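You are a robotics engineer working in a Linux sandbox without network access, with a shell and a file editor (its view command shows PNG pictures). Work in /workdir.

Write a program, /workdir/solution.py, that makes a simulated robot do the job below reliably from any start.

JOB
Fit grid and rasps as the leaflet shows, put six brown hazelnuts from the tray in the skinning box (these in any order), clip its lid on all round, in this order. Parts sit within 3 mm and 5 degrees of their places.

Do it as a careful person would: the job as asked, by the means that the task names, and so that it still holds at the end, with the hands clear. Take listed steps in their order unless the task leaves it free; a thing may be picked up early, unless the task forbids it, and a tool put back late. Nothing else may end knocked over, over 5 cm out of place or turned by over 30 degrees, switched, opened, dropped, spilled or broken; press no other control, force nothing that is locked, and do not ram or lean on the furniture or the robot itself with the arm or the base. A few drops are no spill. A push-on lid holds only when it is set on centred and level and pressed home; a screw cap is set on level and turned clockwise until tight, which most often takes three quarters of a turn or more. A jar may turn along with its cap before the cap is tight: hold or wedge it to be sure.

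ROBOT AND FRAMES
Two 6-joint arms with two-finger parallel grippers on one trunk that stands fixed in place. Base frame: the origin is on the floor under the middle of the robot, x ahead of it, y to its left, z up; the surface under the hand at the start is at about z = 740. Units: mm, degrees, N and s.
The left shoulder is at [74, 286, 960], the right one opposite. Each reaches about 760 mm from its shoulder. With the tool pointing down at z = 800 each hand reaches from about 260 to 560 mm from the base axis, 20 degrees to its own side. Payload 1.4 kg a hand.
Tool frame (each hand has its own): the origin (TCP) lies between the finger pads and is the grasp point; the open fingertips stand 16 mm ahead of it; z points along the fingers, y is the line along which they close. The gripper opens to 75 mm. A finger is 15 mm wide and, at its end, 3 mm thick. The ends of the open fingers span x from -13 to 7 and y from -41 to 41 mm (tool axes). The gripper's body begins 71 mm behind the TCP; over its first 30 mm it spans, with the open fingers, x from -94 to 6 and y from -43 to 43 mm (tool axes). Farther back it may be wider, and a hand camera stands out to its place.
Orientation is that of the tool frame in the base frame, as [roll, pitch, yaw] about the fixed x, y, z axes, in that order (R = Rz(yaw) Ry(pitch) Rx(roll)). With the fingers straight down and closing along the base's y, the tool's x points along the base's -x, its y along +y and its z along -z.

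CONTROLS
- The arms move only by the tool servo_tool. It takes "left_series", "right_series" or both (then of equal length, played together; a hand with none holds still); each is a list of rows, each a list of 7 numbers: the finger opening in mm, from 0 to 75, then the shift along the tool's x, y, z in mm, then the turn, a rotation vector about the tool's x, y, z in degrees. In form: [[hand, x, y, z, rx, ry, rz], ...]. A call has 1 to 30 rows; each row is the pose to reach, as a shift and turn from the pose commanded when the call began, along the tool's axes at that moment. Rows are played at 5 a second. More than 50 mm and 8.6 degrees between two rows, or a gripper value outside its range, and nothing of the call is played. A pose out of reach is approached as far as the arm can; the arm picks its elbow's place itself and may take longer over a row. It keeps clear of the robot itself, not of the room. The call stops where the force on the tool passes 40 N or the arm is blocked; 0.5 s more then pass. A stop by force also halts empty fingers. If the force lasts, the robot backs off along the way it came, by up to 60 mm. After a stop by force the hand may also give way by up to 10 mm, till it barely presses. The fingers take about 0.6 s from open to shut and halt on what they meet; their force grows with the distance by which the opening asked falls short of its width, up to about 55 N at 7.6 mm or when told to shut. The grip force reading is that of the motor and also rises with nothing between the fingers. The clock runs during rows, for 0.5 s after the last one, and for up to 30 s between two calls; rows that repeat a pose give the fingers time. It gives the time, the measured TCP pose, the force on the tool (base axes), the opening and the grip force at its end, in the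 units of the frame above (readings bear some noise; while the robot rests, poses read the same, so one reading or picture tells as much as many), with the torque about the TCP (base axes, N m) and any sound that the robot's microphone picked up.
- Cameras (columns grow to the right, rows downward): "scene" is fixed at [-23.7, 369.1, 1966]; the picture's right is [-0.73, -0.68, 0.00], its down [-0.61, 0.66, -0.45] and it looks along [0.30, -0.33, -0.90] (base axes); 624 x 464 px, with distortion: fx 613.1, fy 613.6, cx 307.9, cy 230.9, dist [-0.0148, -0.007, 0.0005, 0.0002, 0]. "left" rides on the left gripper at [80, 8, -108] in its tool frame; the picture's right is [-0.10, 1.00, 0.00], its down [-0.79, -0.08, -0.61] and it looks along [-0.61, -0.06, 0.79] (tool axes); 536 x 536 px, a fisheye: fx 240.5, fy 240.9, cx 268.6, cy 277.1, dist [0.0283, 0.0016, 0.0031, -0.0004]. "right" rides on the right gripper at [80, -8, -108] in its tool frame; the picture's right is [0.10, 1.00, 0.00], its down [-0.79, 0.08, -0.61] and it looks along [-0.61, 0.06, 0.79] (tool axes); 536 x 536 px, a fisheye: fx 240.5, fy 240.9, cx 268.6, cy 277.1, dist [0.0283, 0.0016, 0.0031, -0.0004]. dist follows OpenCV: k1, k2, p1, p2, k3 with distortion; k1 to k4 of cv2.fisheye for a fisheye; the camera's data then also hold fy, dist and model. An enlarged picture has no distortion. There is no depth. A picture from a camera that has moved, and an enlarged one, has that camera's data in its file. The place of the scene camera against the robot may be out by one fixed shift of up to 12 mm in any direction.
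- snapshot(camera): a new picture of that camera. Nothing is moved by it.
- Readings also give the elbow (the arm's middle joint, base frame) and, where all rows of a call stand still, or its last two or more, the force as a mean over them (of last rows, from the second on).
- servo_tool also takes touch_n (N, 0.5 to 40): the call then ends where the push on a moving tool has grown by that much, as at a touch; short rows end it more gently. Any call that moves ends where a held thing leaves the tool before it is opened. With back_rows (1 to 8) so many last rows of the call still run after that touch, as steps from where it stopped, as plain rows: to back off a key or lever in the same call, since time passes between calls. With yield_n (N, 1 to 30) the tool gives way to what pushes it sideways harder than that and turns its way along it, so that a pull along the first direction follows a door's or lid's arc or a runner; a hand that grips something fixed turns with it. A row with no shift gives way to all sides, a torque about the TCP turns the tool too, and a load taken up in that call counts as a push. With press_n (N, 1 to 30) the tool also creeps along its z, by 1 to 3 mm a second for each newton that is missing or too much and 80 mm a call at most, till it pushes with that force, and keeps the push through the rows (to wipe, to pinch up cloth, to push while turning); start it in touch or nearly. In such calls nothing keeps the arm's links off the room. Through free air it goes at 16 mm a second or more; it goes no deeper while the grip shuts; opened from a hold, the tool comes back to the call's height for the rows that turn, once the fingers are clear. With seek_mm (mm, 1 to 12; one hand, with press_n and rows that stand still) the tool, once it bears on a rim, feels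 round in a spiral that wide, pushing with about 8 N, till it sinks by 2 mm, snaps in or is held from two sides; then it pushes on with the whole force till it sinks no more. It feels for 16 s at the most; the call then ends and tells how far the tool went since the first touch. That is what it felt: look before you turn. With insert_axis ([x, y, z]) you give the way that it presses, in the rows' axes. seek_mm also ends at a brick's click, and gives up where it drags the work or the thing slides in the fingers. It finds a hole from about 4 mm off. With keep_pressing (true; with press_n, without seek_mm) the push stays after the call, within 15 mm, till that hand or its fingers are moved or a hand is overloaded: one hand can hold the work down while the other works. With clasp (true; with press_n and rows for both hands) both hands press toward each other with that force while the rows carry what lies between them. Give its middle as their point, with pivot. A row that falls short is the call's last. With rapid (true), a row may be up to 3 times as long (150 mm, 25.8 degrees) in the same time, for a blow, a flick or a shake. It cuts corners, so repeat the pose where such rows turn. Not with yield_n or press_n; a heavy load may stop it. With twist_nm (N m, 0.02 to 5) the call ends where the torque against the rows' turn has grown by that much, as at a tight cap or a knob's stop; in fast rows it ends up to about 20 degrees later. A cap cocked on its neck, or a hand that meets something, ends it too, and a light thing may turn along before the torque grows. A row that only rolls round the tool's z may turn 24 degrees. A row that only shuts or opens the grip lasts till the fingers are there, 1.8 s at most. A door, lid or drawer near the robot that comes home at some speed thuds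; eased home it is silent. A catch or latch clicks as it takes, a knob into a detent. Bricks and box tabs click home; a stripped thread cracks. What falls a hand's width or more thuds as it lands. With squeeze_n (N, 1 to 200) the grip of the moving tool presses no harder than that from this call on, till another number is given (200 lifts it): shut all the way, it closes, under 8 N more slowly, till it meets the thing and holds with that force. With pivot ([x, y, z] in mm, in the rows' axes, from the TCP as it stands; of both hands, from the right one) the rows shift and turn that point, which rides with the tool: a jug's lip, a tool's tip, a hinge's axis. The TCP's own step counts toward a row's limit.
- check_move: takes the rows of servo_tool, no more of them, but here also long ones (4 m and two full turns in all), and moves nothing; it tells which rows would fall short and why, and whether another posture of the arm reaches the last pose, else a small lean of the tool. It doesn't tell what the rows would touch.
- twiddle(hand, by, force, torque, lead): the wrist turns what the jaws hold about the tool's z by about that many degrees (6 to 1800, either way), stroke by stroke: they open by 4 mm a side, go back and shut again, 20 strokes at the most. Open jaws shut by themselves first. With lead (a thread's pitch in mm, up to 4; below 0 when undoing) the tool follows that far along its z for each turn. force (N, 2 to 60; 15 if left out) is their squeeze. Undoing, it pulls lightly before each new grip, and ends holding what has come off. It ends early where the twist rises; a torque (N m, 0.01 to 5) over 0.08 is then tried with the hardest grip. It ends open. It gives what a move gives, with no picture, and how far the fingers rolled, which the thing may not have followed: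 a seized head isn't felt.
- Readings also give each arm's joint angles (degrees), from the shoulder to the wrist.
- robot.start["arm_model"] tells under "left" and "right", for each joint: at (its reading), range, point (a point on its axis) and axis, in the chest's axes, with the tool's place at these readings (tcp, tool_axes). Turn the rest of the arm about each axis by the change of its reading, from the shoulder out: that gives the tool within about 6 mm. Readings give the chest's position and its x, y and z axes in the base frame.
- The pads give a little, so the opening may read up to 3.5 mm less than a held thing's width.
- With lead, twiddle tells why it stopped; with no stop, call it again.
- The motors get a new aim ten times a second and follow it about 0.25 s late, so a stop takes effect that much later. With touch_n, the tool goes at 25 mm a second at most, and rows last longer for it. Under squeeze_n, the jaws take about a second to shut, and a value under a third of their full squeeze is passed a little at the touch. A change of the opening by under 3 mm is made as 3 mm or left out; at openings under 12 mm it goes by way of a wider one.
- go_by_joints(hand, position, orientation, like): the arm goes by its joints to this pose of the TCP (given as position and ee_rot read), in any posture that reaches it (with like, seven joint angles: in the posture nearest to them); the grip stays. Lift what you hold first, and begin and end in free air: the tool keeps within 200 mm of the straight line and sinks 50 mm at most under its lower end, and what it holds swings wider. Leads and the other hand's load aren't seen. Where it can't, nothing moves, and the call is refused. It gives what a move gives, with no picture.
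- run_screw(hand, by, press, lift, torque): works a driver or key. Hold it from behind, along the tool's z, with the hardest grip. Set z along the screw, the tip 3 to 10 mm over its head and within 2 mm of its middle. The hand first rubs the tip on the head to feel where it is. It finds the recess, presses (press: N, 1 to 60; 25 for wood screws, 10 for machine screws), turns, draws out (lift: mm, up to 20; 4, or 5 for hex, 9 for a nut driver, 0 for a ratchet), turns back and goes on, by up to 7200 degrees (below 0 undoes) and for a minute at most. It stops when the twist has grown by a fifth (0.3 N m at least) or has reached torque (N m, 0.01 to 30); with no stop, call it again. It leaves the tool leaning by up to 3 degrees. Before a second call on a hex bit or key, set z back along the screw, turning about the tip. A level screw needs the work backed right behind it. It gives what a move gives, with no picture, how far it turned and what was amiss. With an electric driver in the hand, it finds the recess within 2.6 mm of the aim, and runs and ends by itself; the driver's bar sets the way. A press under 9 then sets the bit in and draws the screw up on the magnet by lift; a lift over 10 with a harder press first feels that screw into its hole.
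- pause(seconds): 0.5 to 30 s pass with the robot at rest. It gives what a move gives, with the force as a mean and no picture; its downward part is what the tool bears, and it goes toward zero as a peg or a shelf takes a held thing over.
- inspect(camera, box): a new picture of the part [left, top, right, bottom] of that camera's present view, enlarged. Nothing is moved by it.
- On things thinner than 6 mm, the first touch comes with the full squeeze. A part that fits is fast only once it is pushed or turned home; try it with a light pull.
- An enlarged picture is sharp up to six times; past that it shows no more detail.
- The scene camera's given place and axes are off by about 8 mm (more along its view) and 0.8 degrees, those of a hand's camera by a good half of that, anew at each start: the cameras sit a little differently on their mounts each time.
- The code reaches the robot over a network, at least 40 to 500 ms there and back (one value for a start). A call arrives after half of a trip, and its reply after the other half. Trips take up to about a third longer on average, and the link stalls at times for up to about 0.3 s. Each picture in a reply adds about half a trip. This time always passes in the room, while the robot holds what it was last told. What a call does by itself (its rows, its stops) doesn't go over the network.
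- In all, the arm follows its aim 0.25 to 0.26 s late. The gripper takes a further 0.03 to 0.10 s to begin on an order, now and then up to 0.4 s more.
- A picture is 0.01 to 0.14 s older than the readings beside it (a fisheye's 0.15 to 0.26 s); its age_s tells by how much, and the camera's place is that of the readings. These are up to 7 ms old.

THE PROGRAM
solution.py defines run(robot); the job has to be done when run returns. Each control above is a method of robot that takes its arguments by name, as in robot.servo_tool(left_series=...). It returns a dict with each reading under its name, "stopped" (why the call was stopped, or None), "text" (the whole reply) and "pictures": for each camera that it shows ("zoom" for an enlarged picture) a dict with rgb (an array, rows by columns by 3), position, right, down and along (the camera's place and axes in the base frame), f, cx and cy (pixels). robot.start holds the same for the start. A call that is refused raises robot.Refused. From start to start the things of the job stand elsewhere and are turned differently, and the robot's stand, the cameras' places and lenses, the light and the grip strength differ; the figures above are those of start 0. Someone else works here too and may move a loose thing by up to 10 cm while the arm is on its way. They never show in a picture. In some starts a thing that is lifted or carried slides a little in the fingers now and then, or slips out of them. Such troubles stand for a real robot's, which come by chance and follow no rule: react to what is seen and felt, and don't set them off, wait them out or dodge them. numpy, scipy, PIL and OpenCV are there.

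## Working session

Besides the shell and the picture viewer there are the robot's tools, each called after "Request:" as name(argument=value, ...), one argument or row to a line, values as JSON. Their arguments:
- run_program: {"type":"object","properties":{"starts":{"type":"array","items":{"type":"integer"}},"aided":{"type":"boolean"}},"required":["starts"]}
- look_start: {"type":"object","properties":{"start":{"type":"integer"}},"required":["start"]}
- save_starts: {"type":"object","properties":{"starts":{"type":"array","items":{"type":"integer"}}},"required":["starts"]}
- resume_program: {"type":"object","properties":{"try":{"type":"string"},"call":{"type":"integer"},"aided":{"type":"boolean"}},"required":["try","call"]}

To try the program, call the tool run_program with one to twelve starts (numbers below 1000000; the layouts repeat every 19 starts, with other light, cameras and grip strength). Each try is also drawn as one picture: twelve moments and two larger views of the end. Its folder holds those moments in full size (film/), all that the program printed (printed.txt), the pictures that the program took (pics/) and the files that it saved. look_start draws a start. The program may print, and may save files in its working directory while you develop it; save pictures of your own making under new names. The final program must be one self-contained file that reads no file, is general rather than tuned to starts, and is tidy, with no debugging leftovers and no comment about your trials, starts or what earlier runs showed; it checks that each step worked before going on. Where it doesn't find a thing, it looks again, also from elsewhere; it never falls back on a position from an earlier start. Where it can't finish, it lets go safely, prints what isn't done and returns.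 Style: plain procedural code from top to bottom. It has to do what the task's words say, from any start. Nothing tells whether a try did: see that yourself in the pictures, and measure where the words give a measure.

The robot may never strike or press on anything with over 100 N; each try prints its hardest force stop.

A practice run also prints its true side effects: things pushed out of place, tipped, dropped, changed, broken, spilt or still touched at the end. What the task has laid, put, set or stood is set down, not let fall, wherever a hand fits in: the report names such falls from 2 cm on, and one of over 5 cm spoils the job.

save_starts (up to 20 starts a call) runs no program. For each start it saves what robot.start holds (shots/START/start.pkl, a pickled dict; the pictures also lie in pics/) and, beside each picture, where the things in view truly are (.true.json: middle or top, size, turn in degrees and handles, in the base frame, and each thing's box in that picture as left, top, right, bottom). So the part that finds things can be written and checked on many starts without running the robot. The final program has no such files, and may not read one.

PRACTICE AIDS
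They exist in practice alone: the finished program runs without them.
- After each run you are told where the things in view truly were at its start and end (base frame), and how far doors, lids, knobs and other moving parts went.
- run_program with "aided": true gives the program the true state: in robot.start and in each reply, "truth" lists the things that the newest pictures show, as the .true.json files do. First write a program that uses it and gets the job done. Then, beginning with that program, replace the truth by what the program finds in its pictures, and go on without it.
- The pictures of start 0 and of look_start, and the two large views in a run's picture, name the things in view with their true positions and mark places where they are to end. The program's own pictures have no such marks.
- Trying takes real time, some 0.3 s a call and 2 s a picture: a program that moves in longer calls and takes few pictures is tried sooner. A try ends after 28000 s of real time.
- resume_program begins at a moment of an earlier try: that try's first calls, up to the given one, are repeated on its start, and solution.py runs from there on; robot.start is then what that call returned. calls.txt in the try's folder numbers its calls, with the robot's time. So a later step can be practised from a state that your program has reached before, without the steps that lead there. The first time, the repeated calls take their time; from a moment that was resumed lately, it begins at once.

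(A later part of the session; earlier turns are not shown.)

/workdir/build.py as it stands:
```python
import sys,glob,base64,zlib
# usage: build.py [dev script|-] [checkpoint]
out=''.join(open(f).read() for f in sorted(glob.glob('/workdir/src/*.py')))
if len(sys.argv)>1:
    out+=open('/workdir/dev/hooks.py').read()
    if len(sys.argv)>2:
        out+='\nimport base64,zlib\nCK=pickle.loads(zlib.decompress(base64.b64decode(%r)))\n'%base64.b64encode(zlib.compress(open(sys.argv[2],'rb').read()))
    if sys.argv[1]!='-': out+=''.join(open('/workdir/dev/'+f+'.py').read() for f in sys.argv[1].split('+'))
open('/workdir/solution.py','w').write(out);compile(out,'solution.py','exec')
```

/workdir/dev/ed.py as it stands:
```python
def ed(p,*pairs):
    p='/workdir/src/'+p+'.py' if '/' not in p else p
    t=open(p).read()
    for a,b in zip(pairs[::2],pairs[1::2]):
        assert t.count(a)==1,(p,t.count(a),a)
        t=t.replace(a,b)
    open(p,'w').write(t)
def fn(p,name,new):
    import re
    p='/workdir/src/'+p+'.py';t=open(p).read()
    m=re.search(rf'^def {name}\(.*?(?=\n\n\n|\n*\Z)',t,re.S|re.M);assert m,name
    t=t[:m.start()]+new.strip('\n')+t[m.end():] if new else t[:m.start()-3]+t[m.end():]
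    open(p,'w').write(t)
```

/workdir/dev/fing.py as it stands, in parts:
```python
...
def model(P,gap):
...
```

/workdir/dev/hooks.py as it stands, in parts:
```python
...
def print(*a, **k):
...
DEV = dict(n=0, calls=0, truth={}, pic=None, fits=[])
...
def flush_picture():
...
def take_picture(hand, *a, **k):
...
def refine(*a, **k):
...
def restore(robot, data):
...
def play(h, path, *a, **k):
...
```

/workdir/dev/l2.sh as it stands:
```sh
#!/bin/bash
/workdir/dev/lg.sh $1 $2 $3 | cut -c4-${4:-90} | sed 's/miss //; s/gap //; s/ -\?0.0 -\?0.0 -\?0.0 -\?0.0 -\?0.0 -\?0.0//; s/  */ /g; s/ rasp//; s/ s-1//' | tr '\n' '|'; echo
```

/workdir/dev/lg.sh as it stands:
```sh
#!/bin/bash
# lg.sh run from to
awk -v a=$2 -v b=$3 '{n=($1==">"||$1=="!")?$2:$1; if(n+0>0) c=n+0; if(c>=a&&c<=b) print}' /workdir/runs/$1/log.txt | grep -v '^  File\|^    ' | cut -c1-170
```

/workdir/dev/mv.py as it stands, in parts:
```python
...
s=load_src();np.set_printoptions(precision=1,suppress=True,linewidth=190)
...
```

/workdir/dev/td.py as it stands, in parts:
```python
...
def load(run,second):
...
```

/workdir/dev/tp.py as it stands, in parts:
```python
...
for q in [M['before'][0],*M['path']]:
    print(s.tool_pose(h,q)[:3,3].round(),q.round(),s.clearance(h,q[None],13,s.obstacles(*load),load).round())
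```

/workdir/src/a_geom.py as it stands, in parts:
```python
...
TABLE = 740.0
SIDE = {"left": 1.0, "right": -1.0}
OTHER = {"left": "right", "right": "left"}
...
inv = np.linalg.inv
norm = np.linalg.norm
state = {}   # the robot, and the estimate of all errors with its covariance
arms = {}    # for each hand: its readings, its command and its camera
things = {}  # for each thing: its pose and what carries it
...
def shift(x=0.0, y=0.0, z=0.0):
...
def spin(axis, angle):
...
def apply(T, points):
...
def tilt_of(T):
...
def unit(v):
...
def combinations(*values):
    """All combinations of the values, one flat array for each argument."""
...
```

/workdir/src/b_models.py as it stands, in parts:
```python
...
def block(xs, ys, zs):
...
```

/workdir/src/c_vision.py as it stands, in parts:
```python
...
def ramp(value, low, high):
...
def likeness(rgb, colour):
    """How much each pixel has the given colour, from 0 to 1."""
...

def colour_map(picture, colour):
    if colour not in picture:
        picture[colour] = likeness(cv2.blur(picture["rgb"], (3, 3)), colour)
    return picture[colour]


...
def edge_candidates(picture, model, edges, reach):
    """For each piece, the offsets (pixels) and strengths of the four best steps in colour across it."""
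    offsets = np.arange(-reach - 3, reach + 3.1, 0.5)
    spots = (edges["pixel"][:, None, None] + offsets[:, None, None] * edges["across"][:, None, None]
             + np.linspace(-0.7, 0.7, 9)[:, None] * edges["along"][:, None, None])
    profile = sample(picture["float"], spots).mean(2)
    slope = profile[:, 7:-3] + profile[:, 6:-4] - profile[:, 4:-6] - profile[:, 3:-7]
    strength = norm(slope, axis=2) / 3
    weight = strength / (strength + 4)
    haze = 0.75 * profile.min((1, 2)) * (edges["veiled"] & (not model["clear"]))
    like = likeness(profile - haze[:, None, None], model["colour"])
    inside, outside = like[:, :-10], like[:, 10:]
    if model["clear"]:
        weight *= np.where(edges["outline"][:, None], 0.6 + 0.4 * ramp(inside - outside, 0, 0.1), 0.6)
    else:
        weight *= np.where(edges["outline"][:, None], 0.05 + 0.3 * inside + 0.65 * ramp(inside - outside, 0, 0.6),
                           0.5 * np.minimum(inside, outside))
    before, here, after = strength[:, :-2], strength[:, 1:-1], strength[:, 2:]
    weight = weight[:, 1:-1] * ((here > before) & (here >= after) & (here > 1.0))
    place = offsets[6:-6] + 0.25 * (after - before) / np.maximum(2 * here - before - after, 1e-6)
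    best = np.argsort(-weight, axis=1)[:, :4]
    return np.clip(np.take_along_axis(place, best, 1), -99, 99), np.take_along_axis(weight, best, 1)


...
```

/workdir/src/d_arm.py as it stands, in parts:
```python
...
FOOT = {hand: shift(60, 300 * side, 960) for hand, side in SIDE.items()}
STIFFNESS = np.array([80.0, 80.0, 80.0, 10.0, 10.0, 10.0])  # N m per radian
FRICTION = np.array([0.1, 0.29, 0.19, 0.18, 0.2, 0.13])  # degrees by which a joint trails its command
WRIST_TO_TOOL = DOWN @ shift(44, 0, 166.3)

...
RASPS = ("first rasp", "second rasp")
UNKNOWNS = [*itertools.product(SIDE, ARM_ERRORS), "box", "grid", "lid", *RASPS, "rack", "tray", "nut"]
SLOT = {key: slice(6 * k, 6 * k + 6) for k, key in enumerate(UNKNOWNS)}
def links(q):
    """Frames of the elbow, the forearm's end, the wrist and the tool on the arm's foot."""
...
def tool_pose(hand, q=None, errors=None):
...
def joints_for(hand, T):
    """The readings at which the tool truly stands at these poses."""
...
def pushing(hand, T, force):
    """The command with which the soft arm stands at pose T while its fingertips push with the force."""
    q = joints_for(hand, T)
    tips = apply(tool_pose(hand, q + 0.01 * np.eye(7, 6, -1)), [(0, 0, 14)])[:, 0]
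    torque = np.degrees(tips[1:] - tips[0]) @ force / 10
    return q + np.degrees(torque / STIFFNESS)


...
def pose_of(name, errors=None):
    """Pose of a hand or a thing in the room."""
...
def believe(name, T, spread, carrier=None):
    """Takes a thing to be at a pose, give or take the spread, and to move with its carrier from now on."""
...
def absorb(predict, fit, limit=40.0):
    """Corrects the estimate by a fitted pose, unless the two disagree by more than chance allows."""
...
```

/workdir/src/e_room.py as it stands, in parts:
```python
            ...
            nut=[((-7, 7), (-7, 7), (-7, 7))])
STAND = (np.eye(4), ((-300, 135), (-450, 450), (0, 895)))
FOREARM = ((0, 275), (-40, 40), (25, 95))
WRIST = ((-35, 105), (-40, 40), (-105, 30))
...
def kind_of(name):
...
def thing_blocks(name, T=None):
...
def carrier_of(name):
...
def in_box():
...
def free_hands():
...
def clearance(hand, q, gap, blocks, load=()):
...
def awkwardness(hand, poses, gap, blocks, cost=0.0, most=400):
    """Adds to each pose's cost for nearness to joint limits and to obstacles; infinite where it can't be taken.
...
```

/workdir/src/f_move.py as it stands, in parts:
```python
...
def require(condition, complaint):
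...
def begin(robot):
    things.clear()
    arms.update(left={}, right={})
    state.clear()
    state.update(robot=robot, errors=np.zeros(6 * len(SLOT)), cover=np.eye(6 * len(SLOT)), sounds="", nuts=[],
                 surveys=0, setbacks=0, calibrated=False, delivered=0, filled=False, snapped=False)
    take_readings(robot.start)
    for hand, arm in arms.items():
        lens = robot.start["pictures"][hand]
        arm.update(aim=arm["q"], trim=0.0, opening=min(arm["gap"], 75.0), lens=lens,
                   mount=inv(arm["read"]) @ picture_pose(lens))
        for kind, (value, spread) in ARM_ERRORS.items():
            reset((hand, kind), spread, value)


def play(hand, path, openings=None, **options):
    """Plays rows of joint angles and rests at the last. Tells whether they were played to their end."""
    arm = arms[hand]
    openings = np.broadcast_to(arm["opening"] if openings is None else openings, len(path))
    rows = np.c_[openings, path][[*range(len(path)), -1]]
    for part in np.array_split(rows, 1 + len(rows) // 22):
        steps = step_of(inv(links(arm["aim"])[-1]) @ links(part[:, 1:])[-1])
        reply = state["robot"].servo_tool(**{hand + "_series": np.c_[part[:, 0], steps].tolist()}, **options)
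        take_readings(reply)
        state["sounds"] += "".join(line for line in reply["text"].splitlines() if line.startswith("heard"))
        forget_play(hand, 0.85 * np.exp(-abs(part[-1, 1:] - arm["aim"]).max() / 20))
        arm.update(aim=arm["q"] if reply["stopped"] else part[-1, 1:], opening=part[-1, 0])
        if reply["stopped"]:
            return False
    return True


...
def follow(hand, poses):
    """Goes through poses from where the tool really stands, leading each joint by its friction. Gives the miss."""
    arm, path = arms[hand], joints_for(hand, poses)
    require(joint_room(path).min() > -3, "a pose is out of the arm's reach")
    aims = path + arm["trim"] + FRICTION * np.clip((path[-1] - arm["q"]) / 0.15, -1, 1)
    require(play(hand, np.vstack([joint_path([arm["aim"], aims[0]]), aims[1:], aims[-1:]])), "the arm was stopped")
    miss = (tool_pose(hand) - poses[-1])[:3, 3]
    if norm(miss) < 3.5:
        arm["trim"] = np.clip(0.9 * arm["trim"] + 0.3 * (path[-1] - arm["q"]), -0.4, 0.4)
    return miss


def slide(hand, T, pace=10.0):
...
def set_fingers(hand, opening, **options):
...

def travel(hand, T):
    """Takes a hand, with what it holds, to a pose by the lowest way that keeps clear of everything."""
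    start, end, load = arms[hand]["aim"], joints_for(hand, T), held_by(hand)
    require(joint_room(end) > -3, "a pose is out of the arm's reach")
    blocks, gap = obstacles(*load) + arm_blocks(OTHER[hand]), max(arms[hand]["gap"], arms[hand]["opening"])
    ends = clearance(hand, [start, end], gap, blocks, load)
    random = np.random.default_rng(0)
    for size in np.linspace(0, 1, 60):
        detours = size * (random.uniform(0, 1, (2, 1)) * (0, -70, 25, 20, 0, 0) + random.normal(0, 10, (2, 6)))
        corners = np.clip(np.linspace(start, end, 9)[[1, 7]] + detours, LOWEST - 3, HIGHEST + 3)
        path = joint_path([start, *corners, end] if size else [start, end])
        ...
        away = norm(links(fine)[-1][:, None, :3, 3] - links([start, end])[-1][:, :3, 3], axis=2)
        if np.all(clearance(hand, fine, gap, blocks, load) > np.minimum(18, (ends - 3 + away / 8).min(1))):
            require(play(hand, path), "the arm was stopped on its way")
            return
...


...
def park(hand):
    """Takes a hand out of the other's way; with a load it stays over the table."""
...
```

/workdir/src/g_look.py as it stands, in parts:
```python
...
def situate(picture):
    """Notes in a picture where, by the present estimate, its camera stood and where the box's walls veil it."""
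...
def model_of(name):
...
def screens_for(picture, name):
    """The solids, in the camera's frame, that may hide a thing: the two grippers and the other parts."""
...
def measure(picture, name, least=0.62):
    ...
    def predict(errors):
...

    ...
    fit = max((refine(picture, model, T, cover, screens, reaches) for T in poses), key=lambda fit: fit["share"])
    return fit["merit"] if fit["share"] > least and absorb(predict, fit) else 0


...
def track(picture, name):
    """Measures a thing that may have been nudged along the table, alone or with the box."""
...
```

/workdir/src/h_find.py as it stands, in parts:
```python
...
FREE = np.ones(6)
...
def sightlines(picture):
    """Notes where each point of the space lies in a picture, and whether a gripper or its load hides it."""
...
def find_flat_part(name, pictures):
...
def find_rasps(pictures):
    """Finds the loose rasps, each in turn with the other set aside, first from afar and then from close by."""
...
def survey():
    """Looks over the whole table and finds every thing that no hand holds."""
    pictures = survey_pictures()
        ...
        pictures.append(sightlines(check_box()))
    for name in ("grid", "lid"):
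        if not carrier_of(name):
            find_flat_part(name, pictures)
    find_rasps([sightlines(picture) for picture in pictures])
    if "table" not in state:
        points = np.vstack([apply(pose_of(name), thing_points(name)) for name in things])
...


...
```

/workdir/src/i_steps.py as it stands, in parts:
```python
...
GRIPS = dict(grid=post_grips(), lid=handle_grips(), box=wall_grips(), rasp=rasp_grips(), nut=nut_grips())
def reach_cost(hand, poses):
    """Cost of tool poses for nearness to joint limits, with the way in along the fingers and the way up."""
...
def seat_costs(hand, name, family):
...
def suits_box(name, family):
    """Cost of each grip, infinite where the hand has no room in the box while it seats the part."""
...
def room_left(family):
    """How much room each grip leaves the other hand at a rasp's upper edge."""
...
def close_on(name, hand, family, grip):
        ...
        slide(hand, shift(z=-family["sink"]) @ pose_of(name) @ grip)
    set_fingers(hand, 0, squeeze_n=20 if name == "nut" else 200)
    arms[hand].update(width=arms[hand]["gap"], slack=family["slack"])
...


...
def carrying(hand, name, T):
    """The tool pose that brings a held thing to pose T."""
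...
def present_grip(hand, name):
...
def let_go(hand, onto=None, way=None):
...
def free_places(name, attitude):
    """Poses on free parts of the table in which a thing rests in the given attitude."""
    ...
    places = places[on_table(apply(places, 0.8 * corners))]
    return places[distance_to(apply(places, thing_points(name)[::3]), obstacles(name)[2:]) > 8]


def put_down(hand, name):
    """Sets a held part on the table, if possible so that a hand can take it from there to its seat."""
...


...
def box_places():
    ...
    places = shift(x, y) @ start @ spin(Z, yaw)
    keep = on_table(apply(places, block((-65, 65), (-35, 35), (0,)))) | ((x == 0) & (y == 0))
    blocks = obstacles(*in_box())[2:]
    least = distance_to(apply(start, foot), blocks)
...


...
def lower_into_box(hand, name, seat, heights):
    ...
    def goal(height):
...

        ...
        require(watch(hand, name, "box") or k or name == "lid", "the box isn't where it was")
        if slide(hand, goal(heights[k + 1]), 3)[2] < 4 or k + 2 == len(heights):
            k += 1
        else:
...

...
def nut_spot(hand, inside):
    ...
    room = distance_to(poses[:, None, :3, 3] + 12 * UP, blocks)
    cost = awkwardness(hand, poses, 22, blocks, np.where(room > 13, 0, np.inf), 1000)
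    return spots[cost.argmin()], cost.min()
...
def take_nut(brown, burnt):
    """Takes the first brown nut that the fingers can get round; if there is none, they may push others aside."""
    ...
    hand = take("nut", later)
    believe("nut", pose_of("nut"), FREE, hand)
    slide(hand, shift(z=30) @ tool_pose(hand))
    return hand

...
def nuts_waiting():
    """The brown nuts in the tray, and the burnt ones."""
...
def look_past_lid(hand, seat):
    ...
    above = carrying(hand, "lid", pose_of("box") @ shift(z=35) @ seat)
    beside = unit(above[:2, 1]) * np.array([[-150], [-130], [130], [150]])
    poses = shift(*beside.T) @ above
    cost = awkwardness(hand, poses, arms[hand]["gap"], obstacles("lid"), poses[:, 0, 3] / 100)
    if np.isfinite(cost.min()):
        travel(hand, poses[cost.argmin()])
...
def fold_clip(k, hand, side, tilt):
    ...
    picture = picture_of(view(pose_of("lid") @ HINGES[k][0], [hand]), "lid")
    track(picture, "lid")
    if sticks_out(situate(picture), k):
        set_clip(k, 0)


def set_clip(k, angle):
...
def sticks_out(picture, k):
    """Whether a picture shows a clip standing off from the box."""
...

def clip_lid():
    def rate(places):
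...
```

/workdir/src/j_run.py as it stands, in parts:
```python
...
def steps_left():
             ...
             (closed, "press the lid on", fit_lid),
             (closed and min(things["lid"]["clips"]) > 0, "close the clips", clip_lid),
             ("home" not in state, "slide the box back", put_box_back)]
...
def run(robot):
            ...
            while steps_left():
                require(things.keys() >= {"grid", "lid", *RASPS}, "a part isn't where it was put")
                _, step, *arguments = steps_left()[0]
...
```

```bash
cd /workdir && python3 - <<'EOF'
import sys;sys.path.insert(0,'dev')
from ed import *
ed('c_vision','''def colour_map(picture, colour):''','''def fading(rgb, colour):
    """How much each pixel may be the given colour washed out by glare."""
    r, g, b = np.moveaxis(rgb + 4, -1, 0)
    tint = dict(teal=np.minimum(g, b) / r, warm=np.sqrt(r / b)).get(colour, 0)
    return 0.7 * ramp(np.maximum(r, g), 180, 220) * ramp(tint, 1.04, 1.12)


def colour_map(picture, colour):''',
'''    like = likeness(profile - haze[:, None, None], model["colour"])
''','''    like = np.maximum(likeness(profile - haze[:, None, None], model["colour"]), fading(profile, model["colour"]))
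''')
ed('g_look','''    return fit["merit"] if fit["share"] > least and absorb(predict, fit) else 0''',
'''    return fit["merit"] if fit["share"] > least and fit["merit"] > 20 * model["clear"] and absorb(predict, fit) else 0''')
ed('e_room','''STAND = (np.eye(4), ((-300, 135), (-450, 450), (0, 895)))
''','''TRUNK = [((-300, 165), (-450, 450), (0, 875))] + [((0, 120), (240 * s, 360 * s), (0, 1040)) for s in (1, -1)]
''')
fn('e_room','obstacles','''
def beside(*without):
    """Blocks, each with its frame, of all that stands on or at the table: the trunk, the leaflet and the things."""
    blocks = [(np.eye(4), sides) for sides in TRUNK]
    if "leaflet" in state:
        blocks += [(state["leaflet"] @ spin(Y, 32), ((0, 200), (-600, 600), (-100, 340)))]
    if "nut" in things:
        blocks += [part for place in state["nuts"] for part in thing_blocks("nut", shift(*place))]
    elif "tray" in things:
        blocks += [(pose_of("tray"), ((-85, 85), (-70, 70), (0, 18)))]
    return blocks + [part for name in things if name not in without for part in thing_blocks(name)]


def obstacles(*without):
    return beside(*without) + [(shift(z=TABLE), ((-2000, 2000), (-2000, 2000), (-500, 0)))]
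''')
ed('i_steps','obstacles(name)[2:]','beside(name)','obstacles(*in_box())[2:]','beside(*in_box())',
'block((-65, 65), (-35, 35), (0,))','block((-80, 80), (-50, 50), (0,))',
'''    beside = unit(above[:2, 1]) * np.array([[-150], [-130], [130], [150]])
    poses = shift(*beside.T) @ above
    cost = awkwardness(hand, poses, arms[hand]["gap"], obstacles("lid"), poses[:, 0, 3] / 100)
''','''    aside, height = combinations((-150, -130, 130, 150), (0, 40))
    poses = shift(*np.outer(unit(above[:2, 1]), aside), height) @ above
    free = clearance(hand, joints_for(hand, poses), arms[hand]["gap"], obstacles("lid"), ["lid"])
    cost = awkwardness(hand, poses, arms[hand]["gap"], [], np.where(free > 12, (poses[:, 0, 3] + height) / 100, np.inf))
''',
'''    cost = awkwardness(hand, poses, 22, blocks, np.where(room > 13, 0, np.inf), 1000)''',
'''    cost = awkwardness(hand, poses, 22, blocks, np.where(room > 13, reach_cost(hand, poses) / 4, np.inf), 1000)''',
'''    track(picture, "lid")
    if sticks_out(situate(picture), k):
        set_clip(k, 0)
''','''    track(picture, "lid")
    set_clip(k, clip_angle(situate(picture), k))
''',
'''def clip_lid():''','''def clip_angle(picture, k):
    def merit(angle):
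        set_clip(k, angle)
        T = inv(picture["pose"]) @ pose_of("lid")
        return refine(picture, model_of("lid"), T, np.eye(6), screens_for(picture, "lid"), (2, 1.2)).get("merit", 0)

    return max(range(0, 71, 7), key=merit) if sticks_out(picture, k) else 90


def clip_lid():''')
ed('j_run','min(things["lid"]["clips"]) > 0','min(things["lid"]["clips"]) == 90')
ed('f_move','''        arm.update(aim=arm["q"] if reply["stopped"] else part[-1, 1:], opening=part[-1, 0])
        if reply["stopped"]:
''','''        stopped = reply["stopped"] or "out of reach" in reply["text"]
        arm.update(aim=arm["q"] if stopped else part[-1, 1:], opening=part[-1, 0])
        if stopped:
''',
'''        if np.all(clearance(hand, fine, gap, blocks, load) > np.minimum(18, (ends - 3 + away / 8).min(1))):
''','''        needed = np.minimum(ends + away / 2, np.maximum(ends, 0) + away / 8).min(1) - 3
        if np.all(clearance(hand, fine, gap, blocks, load) > np.minimum(18, needed)):
''')
ed('h_find','''    for name in ("grid", "lid"):
        if not carrier_of(name):
            find_flat_part(name, pictures)
    find_rasps([sightlines(picture) for picture in pictures])
''','''    if len(free_hands()) == 2 or not things.keys() >= PARTS:
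        for name in ("grid", "lid"):
            if not carrier_of(name):
                find_flat_part(name, pictures)
        find_rasps([sightlines(picture) for picture in pictures])
''','''    """Looks over the whole table and finds every thing that no hand holds."""''',
'''    """Looks over the whole table and finds the box and, unless a load hides the view, the loose parts."""''')
ed('d_arm','''UNKNOWNS = [''','''PARTS = {"grid", "lid", *RASPS}
UNKNOWNS = [''')
ed('j_run','{"grid", "lid", *RASPS}','PARTS')
EOF
grep -n "STAND\|\[2:\]" src/*.py | cut -c1-140; dev/l2.sh 018_start3 411 502 70 | cut -c1-4200
```

```text
src/b_models.py:94:    return [np.vstack(part) for finger in finger_sections(gap) for part in (finger[:3], finger[2:])]
src/c_vision.py:29:    return values.reshape((-1,) + image.shape[2:])[:count].reshape(pixels.shape[:-1] + image.shape[2:])
src/i_steps.py:179:        apart = distance_to(apply(poses, hand_points(family["opening"])), arm_blocks(hand)[2:])
411 r box: ok 0.91/158 s2 1.9 0.7 0.2 0.0 -0.1 -0.2|411 r grid: ok 0.87/75 s1 -0.6 -0.3 0.9 -0.5 -0.4 -1.1|411 r first: ok 0.93/34 s4 -2.0 -2.0 -1.1 -1.2 1.5 0.5|411 r second: ok 1.00/33 s0 -0.4 -0.9 -0.1 -0.2 -0.1 0.3|>> 411 fit_lid|>> 411 slide_box|414 r grid: ok 0.97/48 s1 -0.7 0.0 -0.6 0.2 0.4 -0.0|> 415 r 0.8 1.0 -1.9 34.1|416 r grid: ok 0.98/26 s1 -0.9 -0.1 -0.3 -0.0 0.2 -0.1|> 417 r 0.3 0.3 1.2 34.1|> 419 r 7.1 -6.1 2.4 11.4|> 420 r 0.5 -1.4 0.0 11.4|> 422 r -0.7 -0.7 -1.2 23.5|423 r grid: ok 0.77/22 s6 -11.2 -4.0 0.2 -0.1 0.2 -1.8|423 r box: ok 0.89/156 s13 1.6 1.5 0.4 0.1 0.0 -0.9|427 l lid: ok 1.00/61 s0 0.7 -0.5 0.4 -0.2 -0.0 0.0|> 428 l 0.0 0.2 -0.1 37.8|429 l lid: ok 0.95/47 s2 1.2 -0.2 -0.1 -0.1 -0.0 0.0|> 430 l -0.9 0.6 -1.0 37.8|> 432 l -1.3 -0.1 -3.0 13.2 [-213.7 98.6 17. ]|433 l lid: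 ok 0.96/36 s0 0.5 0.4 0.1 -0.1 0.1 -0.0|436 l lid: ok 0.99/49 s1 -0.1 0.2 0.0 0.1 -0.0 0.1|436 l box: ok 0.90/61 s3 0.5 1.8 1.4 0.4 -0.1 0.0|438 l lid: ok 1.00/46 s0|438 l box: NO 0.00/0|438 l box: NO 0.00/0|> 439 l -2.3 2.1 -3.0 13.2 [-3.2 -1.3 82. ]|440 l lid: ok 0.99/44 s0 0.1 -0.0 -0.0 -0.0 0.0 -0.0|440 l box: NO 0.00/0|440 l box: NO 0.00/0|> 441 l -2.3 2.4 -4.2 13.2 [-3.6 -1.3 71.7]|442 l lid: ok 1.00/44 s0|442 l box: NO 0.00/0|442 l box: NO 0.00/0|> 443 l -1.2 2.0 4.2 13.2 [-2.7 -0.3 69.2]|! 446 stopped in row 6 (left hand): the arm was blocked; the comman|> 448 l -6.7 6.7 -12.6 13.2 [-10.4 -3.4 79.8]|450 l lid: ok 0.99/48 s2 -0.4 0.0 0.1 -0.0 0.7 0.0|450 l box: ok 0.90/74 s2 -0.3 1.6 1.0 0.2 -0.1 -0.1|452 l lid: ok 0.99/45 s0 -0.1 -0.0 -0.0 -0.0 0.1 -0.0|452 l box: NO 0.00/0|452 l box: NO 0.00/0|> 453 l -7.3 7.6 -11.7 13.2 [-11.8 -3.8 73.1]|454 l lid: ok 0.97/41 s0|454 l box: NO 0.00/0|454 l box: NO 0.00/0|> 455 l -4.8 5.7 -6.6 13.2 [-8.4 -2.2 69.3]|456 l lid: ok 0.97/41 s0 0.1 -0.0 -0.0 -0.0 -0.0 0.0|456 l box: NO 0.00/0|456 l box: NO 0.00/0|> 457 l -2.8 4.9 2.5 13.2 [-6.5 -0.5 67.4]|! 459 stopped in row 6 (left hand): the arm was blocked; the comman|> 461 l -6.2 6.1 -10.0 13.2 [-16.6 -3.8 83. ]|463 l lid: NO 1.00/50 s103|463 l lid: ok 0.99/50 s4 0.2 0.2 -5.7 0.2 -0.4 0.1|463 l box: ok 0.90/69 s1 0.5 0.7 0.9 0.1 -0.1 -0.0|465 l lid: ok 1.00/45 s0 0.1 -0.0 -0.2 -0.0 0.0 -0.0|465 l box: NO 0.00/0|465 l box: NO 0.00/0|> 466 l -5.8 6.3 -7.3 13.2 [-8.9 -1.7 77.6]|467 l lid: ok 1.00/45 s0 0.1 -0.0 -0.1 -0.0 -0.0 -0.0|467 l box: NO 0.00/0|467 l box: NO 0.00/0|> 468 l -5.3 5.7 -6.6 13.2 [-7.8 -1.6 69.2]|469 l lid: ok 1.00/42 s0 0.1 -0.0 -0.0 -0.0 0.0 0.0|469 l box: NO 0.00/0|469 l box: NO 0.00/0|> 470 l -4.0 5.0 2.5 13.2 [-6.3 -0.5 67.4]|! 472 stopped in row 6 (left hand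): the arm was blocked; the comman|> 474 l -6.2 5.7 -10.3 13.2 [-16.5 -4.5 82.4]|476 l lid: ok 0.99/48 s1 -0.3 0.0 0.1 -0.1 0.3 0.0|476 l box: ok 0.90/73 s1 0.0 1.2 0.7 0.1 -0.1 0.2|478 l lid: ok 1.00/43 s0 0.1 -0.0 -0.0 -0.0 0.1 -0.0|478 l box: NO 0.00/0|478 l box: NO 0.00/0|> 479 l -6.5 7.0 -8.7 13.2 [-11.8 -4.3 76.2]|480 l lid: ok 0.99/41 s0|480 l box: NO 0.00/0|480 l box: NO 0.00/0|> 481 l -5.2 7.1 -6.9 13.2 [-11.2 -2.9 69. ]|482 l lid: ok 1.00/43 s0 0.1 -0.0 -0.0 -0.1 -0.1 0.0|482 l box: NO 0.00/0|482 l box: NO 0.00/0|> 483 l -4.5 5.6 2.4 13.2 [-9.1 -2.6 67.3]|! 485 stopped in row 6 (left hand): the arm was blocked; the comman|> 487 l -6.2 5.7 -10.1 13.2 [-19.1 -5.1 82.3]|489 l lid: ok 1.00/48 s1 -0.3 -0.0 0.1 -0.1 0.3 0.0|489 l box: ok 0.92/78 s2 1.2 -0.3 0.9 0.1 -0.2 -0.2|491 l lid: ok 1.00/44 s0 0.0 -0.0 -0.0 -0.1 0.0 -0.0|491 l box: NO 0.00/0|491 l box: NO 0.00/0|> 492 l -6.0 5.9 -11.1 13.2 [-8.5 -4.5 73.8]|493 l lid: ok 1.00/42 s0|493 l box: NO 0.00/0|493 l box: NO 0.00/0|> 494 l -4.9 4.0 -4.7 13.2 [-5.6 -4.1 71.2]|495 l lid: ok 1.00/44 s0|495 l box: NO 0.00/0|495 l box: NO 0.00/0|> 496 l -2.0 2.0 1.1 13.2 [-2. -1.9 66.1]|! 497 None heard: snap|> 499 l 0.2 -0.1 0.1 13.2|> 501 l -3.5 4.1 -7.3 33.2|502 l lid: ok 1.00/63 s2 -0.5 2.0 0.8 -0.0 -0.2 -0.1|>> 502 clip_lid|
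```

```bash
cd /workdir && grep -h "stopped in\|!.* [a-z]* *the " runs/01[5-8]*/log.txt | grep -v RuntimeError | sed 's/[0-9]\+/N/g' | cut -c1-330 | sort | uniq -c | sort -rn | head -8; cd dev; python3 - <<'EOF'
from mv import *
M=pickle.load(open('../runs/018_start3/moves.pkl','rb'))
for m in M:
    if m['call'] in (439,443,444,445,446,448,449,451,457,458,459,461,462,464,497,498,499,501,504):
        T=lambda q:(s.FOOT['left']@s.links(q)[-1])
        print(m['call'],m['ok'],(T(m['q'])-T(m['path'][-1]))[:3,3],m['q']-m['path'][-1],m['F'])
EOF
```

```text
      8    ! N None right hand out of reach, approached as far as the arm can: row N (row N: joint N at its end (N is at the shoulder); short by N.N mm and N.N degrees)
      4    ! N stopped in row N (left hand): the arm was blocked; the commanded pose is now the measured one 
      1    ! N None right hand out of reach, approached as far as the arm can: row N (row N: the arm would meet the robot's body; short by N.N mm and N.N degrees)
      1    ! N None right hand out of reach, approached as far as the arm can: row N (row N: the arm is stretched; short by N.N mm and N.N degrees)
439 True [-1.3  2.9 -1.1] [ 0.1 -0.4  0.7  0.   0.4  0.1] [ 0.8 -0.8  0.4]
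443 True [-0.6  2.   6.2] [ 0.1 -0.3 -1.1  1.9  0.1  0. ] [-2.3  1.9  2. ]
444 True [ 40.3 -31.6  63.2] [-0.2 -4.4 -2.8 -6.1 -1.3 -0.1] [ 3.8 -2.1 11.7]
445 True [ 62.8 -48.6  89.4] [-0.1 -6.6 -4.3 -8.9 -2.3 -0.1] [ 2.2  0.  17.5]
446 False [ 92.2 -72.5 120.4] [ -0.   -9.5  -5.4 -13.9  -4.1  -0.1] [-2.5  1.1  0.2]
448 True [ -7.6   6.8 -18.3] [-0.   1.4  0.3  1.7  0.6 -0.1] [ 1.9 -1.2 -0.8]
449 True [ -6.7   7.2 -14.9] [ 0.   1.8 -1.1  3.3 -0.1  0.1] [-3.   2.8 -0.8]
451 True [ -8.4   8.  -10.6] [-0.1  0.2  0.9  1.9  1.   0.1] [-3.8  1.6 -0.2]
457 True [-2.   5.1  3.6] [ 0.  -0.3 -1.   2.7  1.  -0.3] [ 1.1 -1.3  4. ]
458 True [ 40.  -30.1  63.2] [ 0.  -4.6 -2.6 -6.  -1.6 -0. ] [ 3.  -1.8 13.2]
459 False [ 67.9 -53.1  97.7] [  0.1  -7.6  -3.5 -11.1  -3.3   0.1] [-1.   0.5 -0.2]
461 True [ -7.    6.2 -15.7] [-0.   1.5 -0.4  2.2  0.5 -0.2] [ 0.3  0.4 -1.4]
462 True [ -5.7   6.5 -13.8] [-0.1  1.5 -0.8  2.6  0.3  0.3] [ 2.9 -2.  -0.8]
464 True [ -5.9   5.3 -10.7] [-0.2  0.6  0.4  1.4  1.   0.2] [-3.1  1.4 -0.4]
497 True [ 41.  -32.   63.7] [ 0.1 -4.7 -1.9 -7.4 -2.   0. ] [ 4.  -2.2 11.5]
498 True [-0.7  0.2 -0.5] [-0.   0.1 -0.1  0.3 -0.   0. ] [-2.7  2.4 -1.2]
499 True [-0.7  0.5 -1. ] [-0.1  0.2 -0.4  0.6  0.2 -0.3] [-2.7  2.1  0.1]
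501 True [-3.5  3.5 -9.9] [-0.1  1.2 -0.7  1.7  0.9 -0.1] [ 0.9 -0.6 -0.5]
504 True [-3.5  1.7 11.3] [-0.4 -0.4 -2.1  2.5  1.8 -0. ] [2.7 2.3 1.7]
```

```bash
cd /workdir/dev; cat > tw.py <<'EOF'
from mv import *
rows={}
for run in sorted(glob.glob('../runs/01[678]_*')):
    if not os.path.exists(run+'/moves.pkl'): continue
    M=pickle.load(open(run+'/moves.pkl','rb'))
    bad=set()
    for m in M:
        if not m['ok']: bad.add(m['h'])
        if m['h'] in bad or (run.endswith('8_start15') and m['call']>400): continue
        q=m['path'][-1];dq=m['q']-q
        if abs(dq).max()>2 or abs(q-m['before'][0]).max()<1: continue
        tips=s.apply(s.links(q+0.01*np.eye(7,6,-1))[-1],[(0,0,14)])[:,0]
        per=np.degrees(np.degrees(tips[1:]-tips[0])@(-s.UP)/10/s.STIFFNESS)
        P=np.vstack([m['before'][1],m['path']]);d=np.zeros(6)
        for a in P[::-1]:
            d=np.where((d==0)&(abs(q-a)>0.6),np.sign(q-a),d)
        g=m['gap'];k='grid' if 11<g<12.2 else 'lid' if 12.9<g<13.7 else 'rasp' if 2<g<4.5 else 'none' if g>20 else None
        if k: rows.setdefault((k,len(m['path'])>9),[]).append((dq+s.FRICTION*d,per,d))
np.set_printoptions(precision=2)
for k,v in sorted(rows.items()):
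    e,per,d=map(np.array,zip(*v))
    W=np.arange(-0.5,2.5,.05);c=[np.minimum(abs(e-w*per),0.5)[d!=0].mean() for w in W];w=W[np.argmin(c)]
    r=np.where(d!=0,e-w*per,np.nan)
    print(k,len(v),round(w,2),'med',np.nanmedian(r,0),'mad',np.nanmedian(abs(r),0),'max95',np.quantile(abs(e-w*per).max(1),[.5,.95,.99]))
EOF
python3 tw.py
```

```text
('grid', False) 120 0.35 med [-0.03 -0.02 -0.1   0.08 -0.   -0.13] mad [0.15 0.16 0.25 0.19 0.12 0.15] max95 [0.33 0.91 1.38]
('grid', True) 41 -0.05 med [ 0.02 -0.12  0.01 -0.28  0.14 -0.02] mad [0.07 0.21 0.32 0.4  0.24 0.17] max95 [0.81 2.05 2.16]
('lid', False) 105 0.75 med [ 0.01 -0.02  0.02 -0.04  0.03 -0.02] mad [0.11 0.18 0.17 0.2  0.12 0.16] max95 [0.32 0.77 1.31]
('lid', True) 18 0.1 med [-0.   -0.09  0.12  0.02  0.02  0.09] mad [0.11 0.21 0.27 0.23 0.18 0.2 ] max95 [0.68 1.18 1.21]
('none', False) 769 0.05 med [-0.01 -0.    0.04 -0.02 -0.    0.02] mad [0.09 0.14 0.22 0.2  0.1  0.14] max95 [0.34 0.82 1.11]
('none', True) 733 -0.0 med [ 0.   -0.04  0.1  -0.05 -0.01 -0.  ] mad [0.1  0.19 0.26 0.19 0.12 0.12] max95 [0.36 0.86 1.33]
('rasp', False) 246 0.2 med [ 0.05 -0.06  0.03 -0.02  0.05  0.02] mad [0.13 0.19 0.25 0.23 0.14 0.16] max95 [0.35 0.83 1.28]
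('rasp', True) 81 -0.0 med [ 0.05 -0.09 -0.03  0.09 -0.03  0.03] mad [0.08 0.21 0.31 0.25 0.15 0.1 ] max95 [0.38 1.73 2.07]
```

```bash
cd /workdir && python3 - <<'EOF'
import sys;sys.path.insert(0,'dev')
from ed import *
ed('f_move','''        arm.update(aim=arm["q"] if stopped else part[-1, 1:], opening=part[-1, 0])
        if stopped:
''','''        arm.update(aim=part[-1, 1:], opening=part[-1, 0])
        if reply["stopped"] or "out of reach" in reply["text"]:
            arm.update(aim=arm["q"], stopped=True)
''','''        stopped = reply["stopped"] or "out of reach" in reply["text"]
''','',
'''arm.update(aim=arm["q"], trim=0.0, opening''','''arm.update(aim=arm["q"], trim=0.0, stopped=False, opening''',
'''    if norm(miss) < 3.5:
        arm["trim"] = np.clip(0.9 * arm["trim"] + 0.3 * (path[-1] - arm["q"]), -0.4, 0.4)
''','''    if norm(miss) < (7 if miss[2] < 0 else 3.5):
        arm["trim"] = np.clip(0.9 * arm["trim"] + 0.35 * (path[-1] - arm["q"]), -0.7, 0.7)
''',
'''def travel(hand, T):
    """Takes a hand, with what it holds, to a pose by the lowest way that keeps clear of everything."""
''','''def find_command(hand):
    """After a stop the command is known only roughly: it is where the free arm comes to rest from either side."""
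    arm, rests = arms[hand], []
    if arm["stopped"] or norm((links(arm["aim"])[-1] - links(arm["q"])[-1])[:3, 3]) > 9:
        for side in (0.7, -0.7):
            play(hand, arm["aim"] + side * np.outer((1, 1, 0, 0), (1, 1, -1, 1, 1, 1)))
            rests.append(arm["q"])
        arm.update(aim=np.mean(rests, 0), trim=0.0, stopped=False)


def travel(hand, T):
    """Takes a hand, with what it holds, to a pose by the lowest way that keeps clear of everything."""
    find_command(hand)
''')
ed('d_arm','''    torque = np.degrees(tips[1:] - tips[0]) @ force / 10
    return q + np.degrees(torque / STIFFNESS)
''','''    bend = np.degrees(np.degrees(tips[1:] - tips[0]) @ force / 10 / STIFFNESS)
    return q + bend / max(1, abs(bend).max() / MOST_BEND)
''','''WRIST_TO_TOOL = ''','''MOST_BEND = 9.0  # degrees between a joint and its command, beyond which the arm counts as blocked
WRIST_TO_TOOL = ''')
ed('i_steps','''        if slide(hand, goal(heights[k + 1]), 3)[2] < 4 or k + 2 == len(heights):
''','''        if norm((tool_pose(hand) - goal(0))[:2, 3]) > 2:
            slide(hand, goal(heights[k]))
        if slide(hand, goal(heights[k + 1]), 3)[2] < 4 or k + 2 == len(heights):
''')
EOF
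cd dev; python3 - <<'EOF'
from mv import *
mx=[]
for run in sorted(glob.glob('../runs/01[3-8]_*')):
    if not os.path.exists(run+'/moves.pkl'): continue
    for m in pickle.load(open(run+'/moves.pkl','rb')):
        dq=m['q']-m['path'][-1]
        if abs(dq).max()>7: mx.append((round(abs(dq).max(),1),int(abs(dq).argmax()),int(s.norm((s.links(m['q'])[-1]-s.links(m['path'][-1])[-1])[:3,3])),m['ok']))
print(sorted(mx)[::-1][:25].__repr__().replace('np.float64',''))
EOF
cd ..; for r in 017_start0 017_start6 017_start10 018_start12 018_start17 018_start18 018_start15; do grep -B1 "snap" runs/$r/log.txt | head -2 | cut -c4-70 | tr '\n' ' '; echo; done
```

```text
[((150.0), 5, 48, True), ((90.8), 5, 112, True), ((84.2), 5, 32, True), ((83.9), 5, 33, True), ((67.0), 5, 205, True), ((37.5), 2, 45, True), ((29.1), 5, 83, True), ((28.6), 2, 35, True), ((22.5), 2, 39, True), ((19.7), 2, 87, True), ((19.0), 2, 22, True), ((15.0), 2, 24, True), ((14.6), 2, 25, True), ((14.5), 2, 24, True), ((14.2), 2, 23, True), ((13.9), 3, 168, False), ((12.6), 2, 24, True), ((11.2), 2, 114, True), ((11.1), 3, 130, False), ((11.1), 3, 128, False), ((10.5), 3, 128, False), ((10.3), 2, 22, True), ((10.2), 2, 23, True), ((9.9), 2, 24, True), ((9.0), 4, 50, True)]
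> 284 l miss -0.9 0.7 1.8 gap 13.2 [ 1.1  0.5 66.8] ! 286 None heard: snap 
> 389 l miss -0.7 -0.2 1.8 gap 13.3 [-0.2  0.7 66.7] ! 391 None heard: snap 
> 572 l miss 0.2 -0.1 2.4 gap 13.3 [-0.   0.1 67.4] ! 573 None heard: snap 
> 372 l miss 0.0 -0.4 1.6 gap 13.2 [ 0.3 -0.4 66.6] ! 374 None heard: snap 
> 286 l miss 0.2 -0.0 1.6 gap 13.1 [ 0.  -0.2 66.6] ! 288 None heard: snap 
> 303 l miss -0.9 -0.3 2.0 gap 13.2 [-0.3  0.9 67. ] ! 304 None heard: snap 
> 397 l miss -0.1 -0.3 1.8 gap 13.2 [-0.3 -0.1 66.8] ! 399 None heard: snap 
```

```bash
cd /workdir && sed -i 's/MOST_BEND = 9.0/MOST_BEND = 8.5/' src/d_arm.py && cd dev && cat tm.py && python3 tm.py 018_start3 018_start12 018_start17 2>&1 | cut -c1-700; ./l2.sh 018_start3 325 334
```

```text
from util import *
import os
# moves of tray / nuts in the tray according to the truth
for run in sys.argv[1:]:
    known=[];print(run,end=': ')
    for f in sorted(glob.glob(f'../runs/{run}/log*.pkl')):
        l=pickle.load(open(f,'rb'))
        for t in l['truth'] or []:
            if (('nut' in t['name'] and t['centre'][2]<753) or t['name'] in('tray','plate rack')) and not any(k[0]==t['name'] and np.abs(np.subtract(k[1],t['centre'])).max()<(2 if 'nut' not in t['name'] else 4) for k in known):
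                known.append((t['name'],t['centre']))
                if l['calls']>30:print(l['calls'],t['name'][:5],*[int(c) for c in t['centre'][:2]],end='; ')
    print()
018_start3: 336 brown 385 -194; 336 brown 350 -177; 343 burnt 354 -213; 353 tray 390 -173; 
018_start12: 
018_start17: 242 tray 429 -246; 
> 325 r 1.4 -0.3 6.2 21.1|>> 325 fill_box|327 r tray: ok 0.92/42 s0 0.4 0.9 0.2 0.1 -0.1 0.1|> 330 r -0.3 -1.1 0.2 30.1|> 332 r 0.4 0.0 0.4 30.1|> 334 r 0.7 0.4 -0.8 15.6 [ 145.8 -149.6 38.1]|
```

```bash
cd /workdir && cat > dev/x5.py <<'EOF'


_play3 = play


def play(h, *a, **k):
    r = _play3(h, *a, **k)
    p = take_picture(h, apply(tool_pose(h), block((-40, 40), (-40, 40), (16,))))
    print("N", DEV["calls"], tool_pose(h)[:3, 3], arms[h]["gap"], arms[h]["force"], *sorted(f"{t['name'][:3]}{[int(c) for c in t['centre']]}{t['yaw']:.0f}".replace(" ", "") for t in DEV["last"] if ("nut" in t["name"] or t["name"] == "tray") and t["centre"][1] < -100))
    return r


def run(robot):
    restore(robot, CK)
    take_nut(*nuts_waiting())
    flush_picture()
EOF
python3 build.py x5 runs/018_start3/ck_325.pkl
```

```text
(no output)
```

Request:
resume_program(
  try="018_start3",
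  call=325,
  aided=true,
)

```text
start 3: the program ran to its end; ended at 686 s after 18 calls; force stops 0; side effects: skin burnt2 was pushed out of place; skin nut3 is still touched; picture: runs/020_start3/film.png
truly, at the start (base frame, mm): skinning box middle [578.0, -32.0, 775.0], turned -82.0 degrees; grid middle [415.0, 7.0, 764.0], turned 3.0 degrees; rasp plate middle [643.0, -199.0, 768.0], turned 2.0 degrees; rasp plate middle [622.0, -336.0, 749.0], turned 119.0 degrees; brown hazelnut middle [428.0, -211.0, 749.0], turned -44.0 degrees; skinning box inside top [578.0, -32.0, 755.0], turned -82.0 degrees; brown hazelnut middle [358.0, -178.0, 749.0], turned 92.0 degrees; brown hazelnut middle [385.0, -155.0, 749.0], turned -41.0 degrees; brown hazelnut middle [411.0, -130.0, 749.0], turned -152.0 degrees; brown hazelnut middle [355.0, -141.0, 749.0], turned -17.0 degrees; brown hazelnut middle [393.0, -194.0, 749.0], turned 129.0 degrees; skinning box lid middle [528.0, 199.0, 757.0], turned -119.0 degrees; burnt hazelnut middle [369.0, -219.0, 749.0], turned 76.0 degrees; tray middle [392.0, -173.0, 748.0], turned 103.0 degrees; burnt hazelnut middle [424.0, -169.0, 749.0], turned 11.0 degrees; skinning box right clip middle [479.0, 108.0, 746.0], turned to 0.0 degrees (shut 0.0, open 90.0)
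truly, at the end (base frame, mm): skinning box middle [582.0, -66.0, 775.0], turned 89.0 degrees; grid middle [582.0, -66.0, 768.0], turned 88.0 degrees; rasp plate middle [582.0, -126.0, 772.0], turned -91.0 degrees; rasp plate middle [582.0, -6.0, 772.0], turned 89.0 degrees; brown hazelnut middle [567.0, -68.0, 762.0], turned -105.0 degrees; skinning box inside top [582.0, -66.0, 755.0], turned 89.0 degrees; brown hazelnut middle [346.0, -171.0, 749.0], turned 58.0 degrees; brown hazelnut middle [428.0, -211.0, 749.0], turned -44.0 degrees; brown hazelnut middle [412.0, -137.0, 749.0], turned -174.0 degrees; brown hazelnut middle [354.0, -141.0, 749.0], turned -17.0 degrees; brown hazelnut middle [394.0, -195.0, 777.0], turned 124.0 degrees; skinning box lid middle [528.0, 199.0, 757.0], turned -119.0 degrees; tray middle [391.0, -173.0, 748.0], turned 103.0 degrees; burnt hazelnut middle [424.0, -169.0, 749.0], turned 11.0 degrees; burnt hazelnut middle [352.0, -205.0, 750.0], turned 28.0 degrees; plate rack middle [585.0, -245.0, 759.0], turned -90.0 degrees
truly, parts that move: skinning box right clip turns from 0 (shut) to 90 (open) degrees: 0 at the start, 0 to 0 on the way, 0 at the end; skinning box front clip turns from 0 (shut) to 90 (open) degrees: 0 at the start, 0 to 0 on the way, 0 at the end; skinning box left clip turns from 0 (shut) to 90 (open) degrees: 0 at the start, 0 to 0 on the way, 0 at the end; skinning box back clip turns from 0 (shut) to 90 (open) degrees: 0 at the start, 0 to 0 on the way, 0 at the end
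N 330 [ 399.4 -222.6  886.3] 21.1 [ 3.3  0.  -0.3] bro[355,-141,749]-17 bro[358,-178,749]92 bro[393,-194,749]129 bro[411,-130,749]-152 bro[428,-211,749]-44 bur[369,-219,749]76 bur[424,-169,749]11 tra[392,-173,748]103
N 333 [ 390.3 -194.2  810.8] 30.1 [-1.2 -1.3  0.4] bro[355,-141,749]-17 bro[358,-178,749]92 bro[393,-194,749]129 bro[411,-130,749]-152 bro[428,-211,749]-44 bur[369,-219,749]76 bur[424,-169,749]11 tra[392,-173,748]103
N 336 [ 389.4 -193.8  783.2] 30.1 [-1.  -0.8  0.5] bro[355,-141,749]-17 bro[358,-178,749]92 bro[393,-194,749]129 bro[411,-130,749]-152 bro[428,-211,749]-44 bur[369,-219,749]76 bur[424,-169,749]11 tra[392,-173,748]103
N 339 [ 391.3 -193.4  759.5] 30.1 [0.6 1.1 2. ] bro[355,-141,749]-17 bro[358,-178,749]92 bro[393,-194,749]129 bro[411,-130,749]-152 bro[428,-211,749]-44 bur[369,-219,749]76 bur[424,-169,749]11 tra[392,-173,748]103
N 341 [ 391.7 -193.8  759.7] 15.8 [ 1.2 -0.9  0.6] bro[345,-171,749]56 bro[354,-141,749]-17 bro[394,-195,749]124 bro[412,-137,749]-174 bro[428,-211,749]-44 bur[352,-205,750]28 bur[424,-169,749]11 tra[391,-173,748]103
N 343 [ 391.7 -193.7  788.1] 15.8 [ 0.8  0.  -2. ] bro[346,-171,749]58 bro[354,-141,749]-17 bro[394,-195,777]124 bro[412,-137,749]-174 bro[428,-211,749]-44 bur[352,-205,750]28 bur[424,-169,749]11 tra[391,-173,748]103
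```

```bash
cd /workdir && python3 - <<'EOF'
import sys;sys.path.insert(0,'dev')
from ed import *
ed('i_steps','squeeze_n=20 if name == "nut" else 200','squeeze_n=3 if name == "nut" else 200',
'''    believe("nut", pose_of("nut"), FREE, hand)
    slide(hand, shift(z=30) @ tool_pose(hand))
''','''    things["nut"]["rest"] = pose_of("nut")
    believe("nut", pose_of("nut"), FREE, hand)
    slide(hand, shift(z=10) @ tool_pose(hand), 4)
    set_fingers(hand, 0, squeeze_n=15)
    slide(hand, shift(z=22) @ tool_pose(hand))
''')
fn('i_steps','put_down','''
def place_for(hand, name):
    """Where to set a held part on the table, if possible so that a hand can take it from there to its seat."""
    held, blocks = present_grip(hand, name), obstacles(name)
    rest = things[name]["rest"]
    places = free_places(name, rest if tilt_of(rest) > 45 else spin(Y, -1.5 * (name in RASPS)))
    places = places[np.isfinite(reach_cost(hand, places @ held["poses"]))]
    require(len(places), f"there is no place to put the {name} down")
    costs = awkwardness(hand, shift(z=10) @ places @ held["poses"], held["width"] + 12, blocks, most=2500)
    again = np.full(len(places), 50.0)
    for taker, family in itertools.product(SIDE, GRIPS[kind_of(name)]):
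        later = suits_box(name, family) + np.minimum(seat_costs(taker, name, family).min(0), 20)
        later = np.minimum(later, np.where(room_left(family) > 12, 20, np.inf))
        poses = (places[:, None] @ family["poses"][np.isfinite(later)]).reshape(-1, 4, 4)
        if len(poses):
            cost = (costs[:, None] + later[np.isfinite(later)]).ravel() + reach_cost(taker, poses)
            cost = awkwardness(taker, poses, family["opening"], blocks, cost, 1500)
            again = np.minimum(again, cost.reshape(len(places), -1).min(1))
    require(np.isfinite(costs).any(), f"there is no place to put the {name} down")
    return places[np.argmin(again + costs)]


def put_down(hand, name):
    place = things[name]["rest"] if name == "nut" else place_for(hand, name)
    park(OTHER[hand])
    travel(hand, carrying(hand, name, shift(z=30) @ place))
    for height in range(15, -12, -6):
        if slide(hand, carrying(hand, name, shift(z=height) @ place), 3)[2] > 3:
            break
    arms[hand]["slack"] = 20
    let_go(hand)
''')
EOF
python3 build.py x5 runs/018_start3/ck_325.pkl
```

```text
(no output)
```

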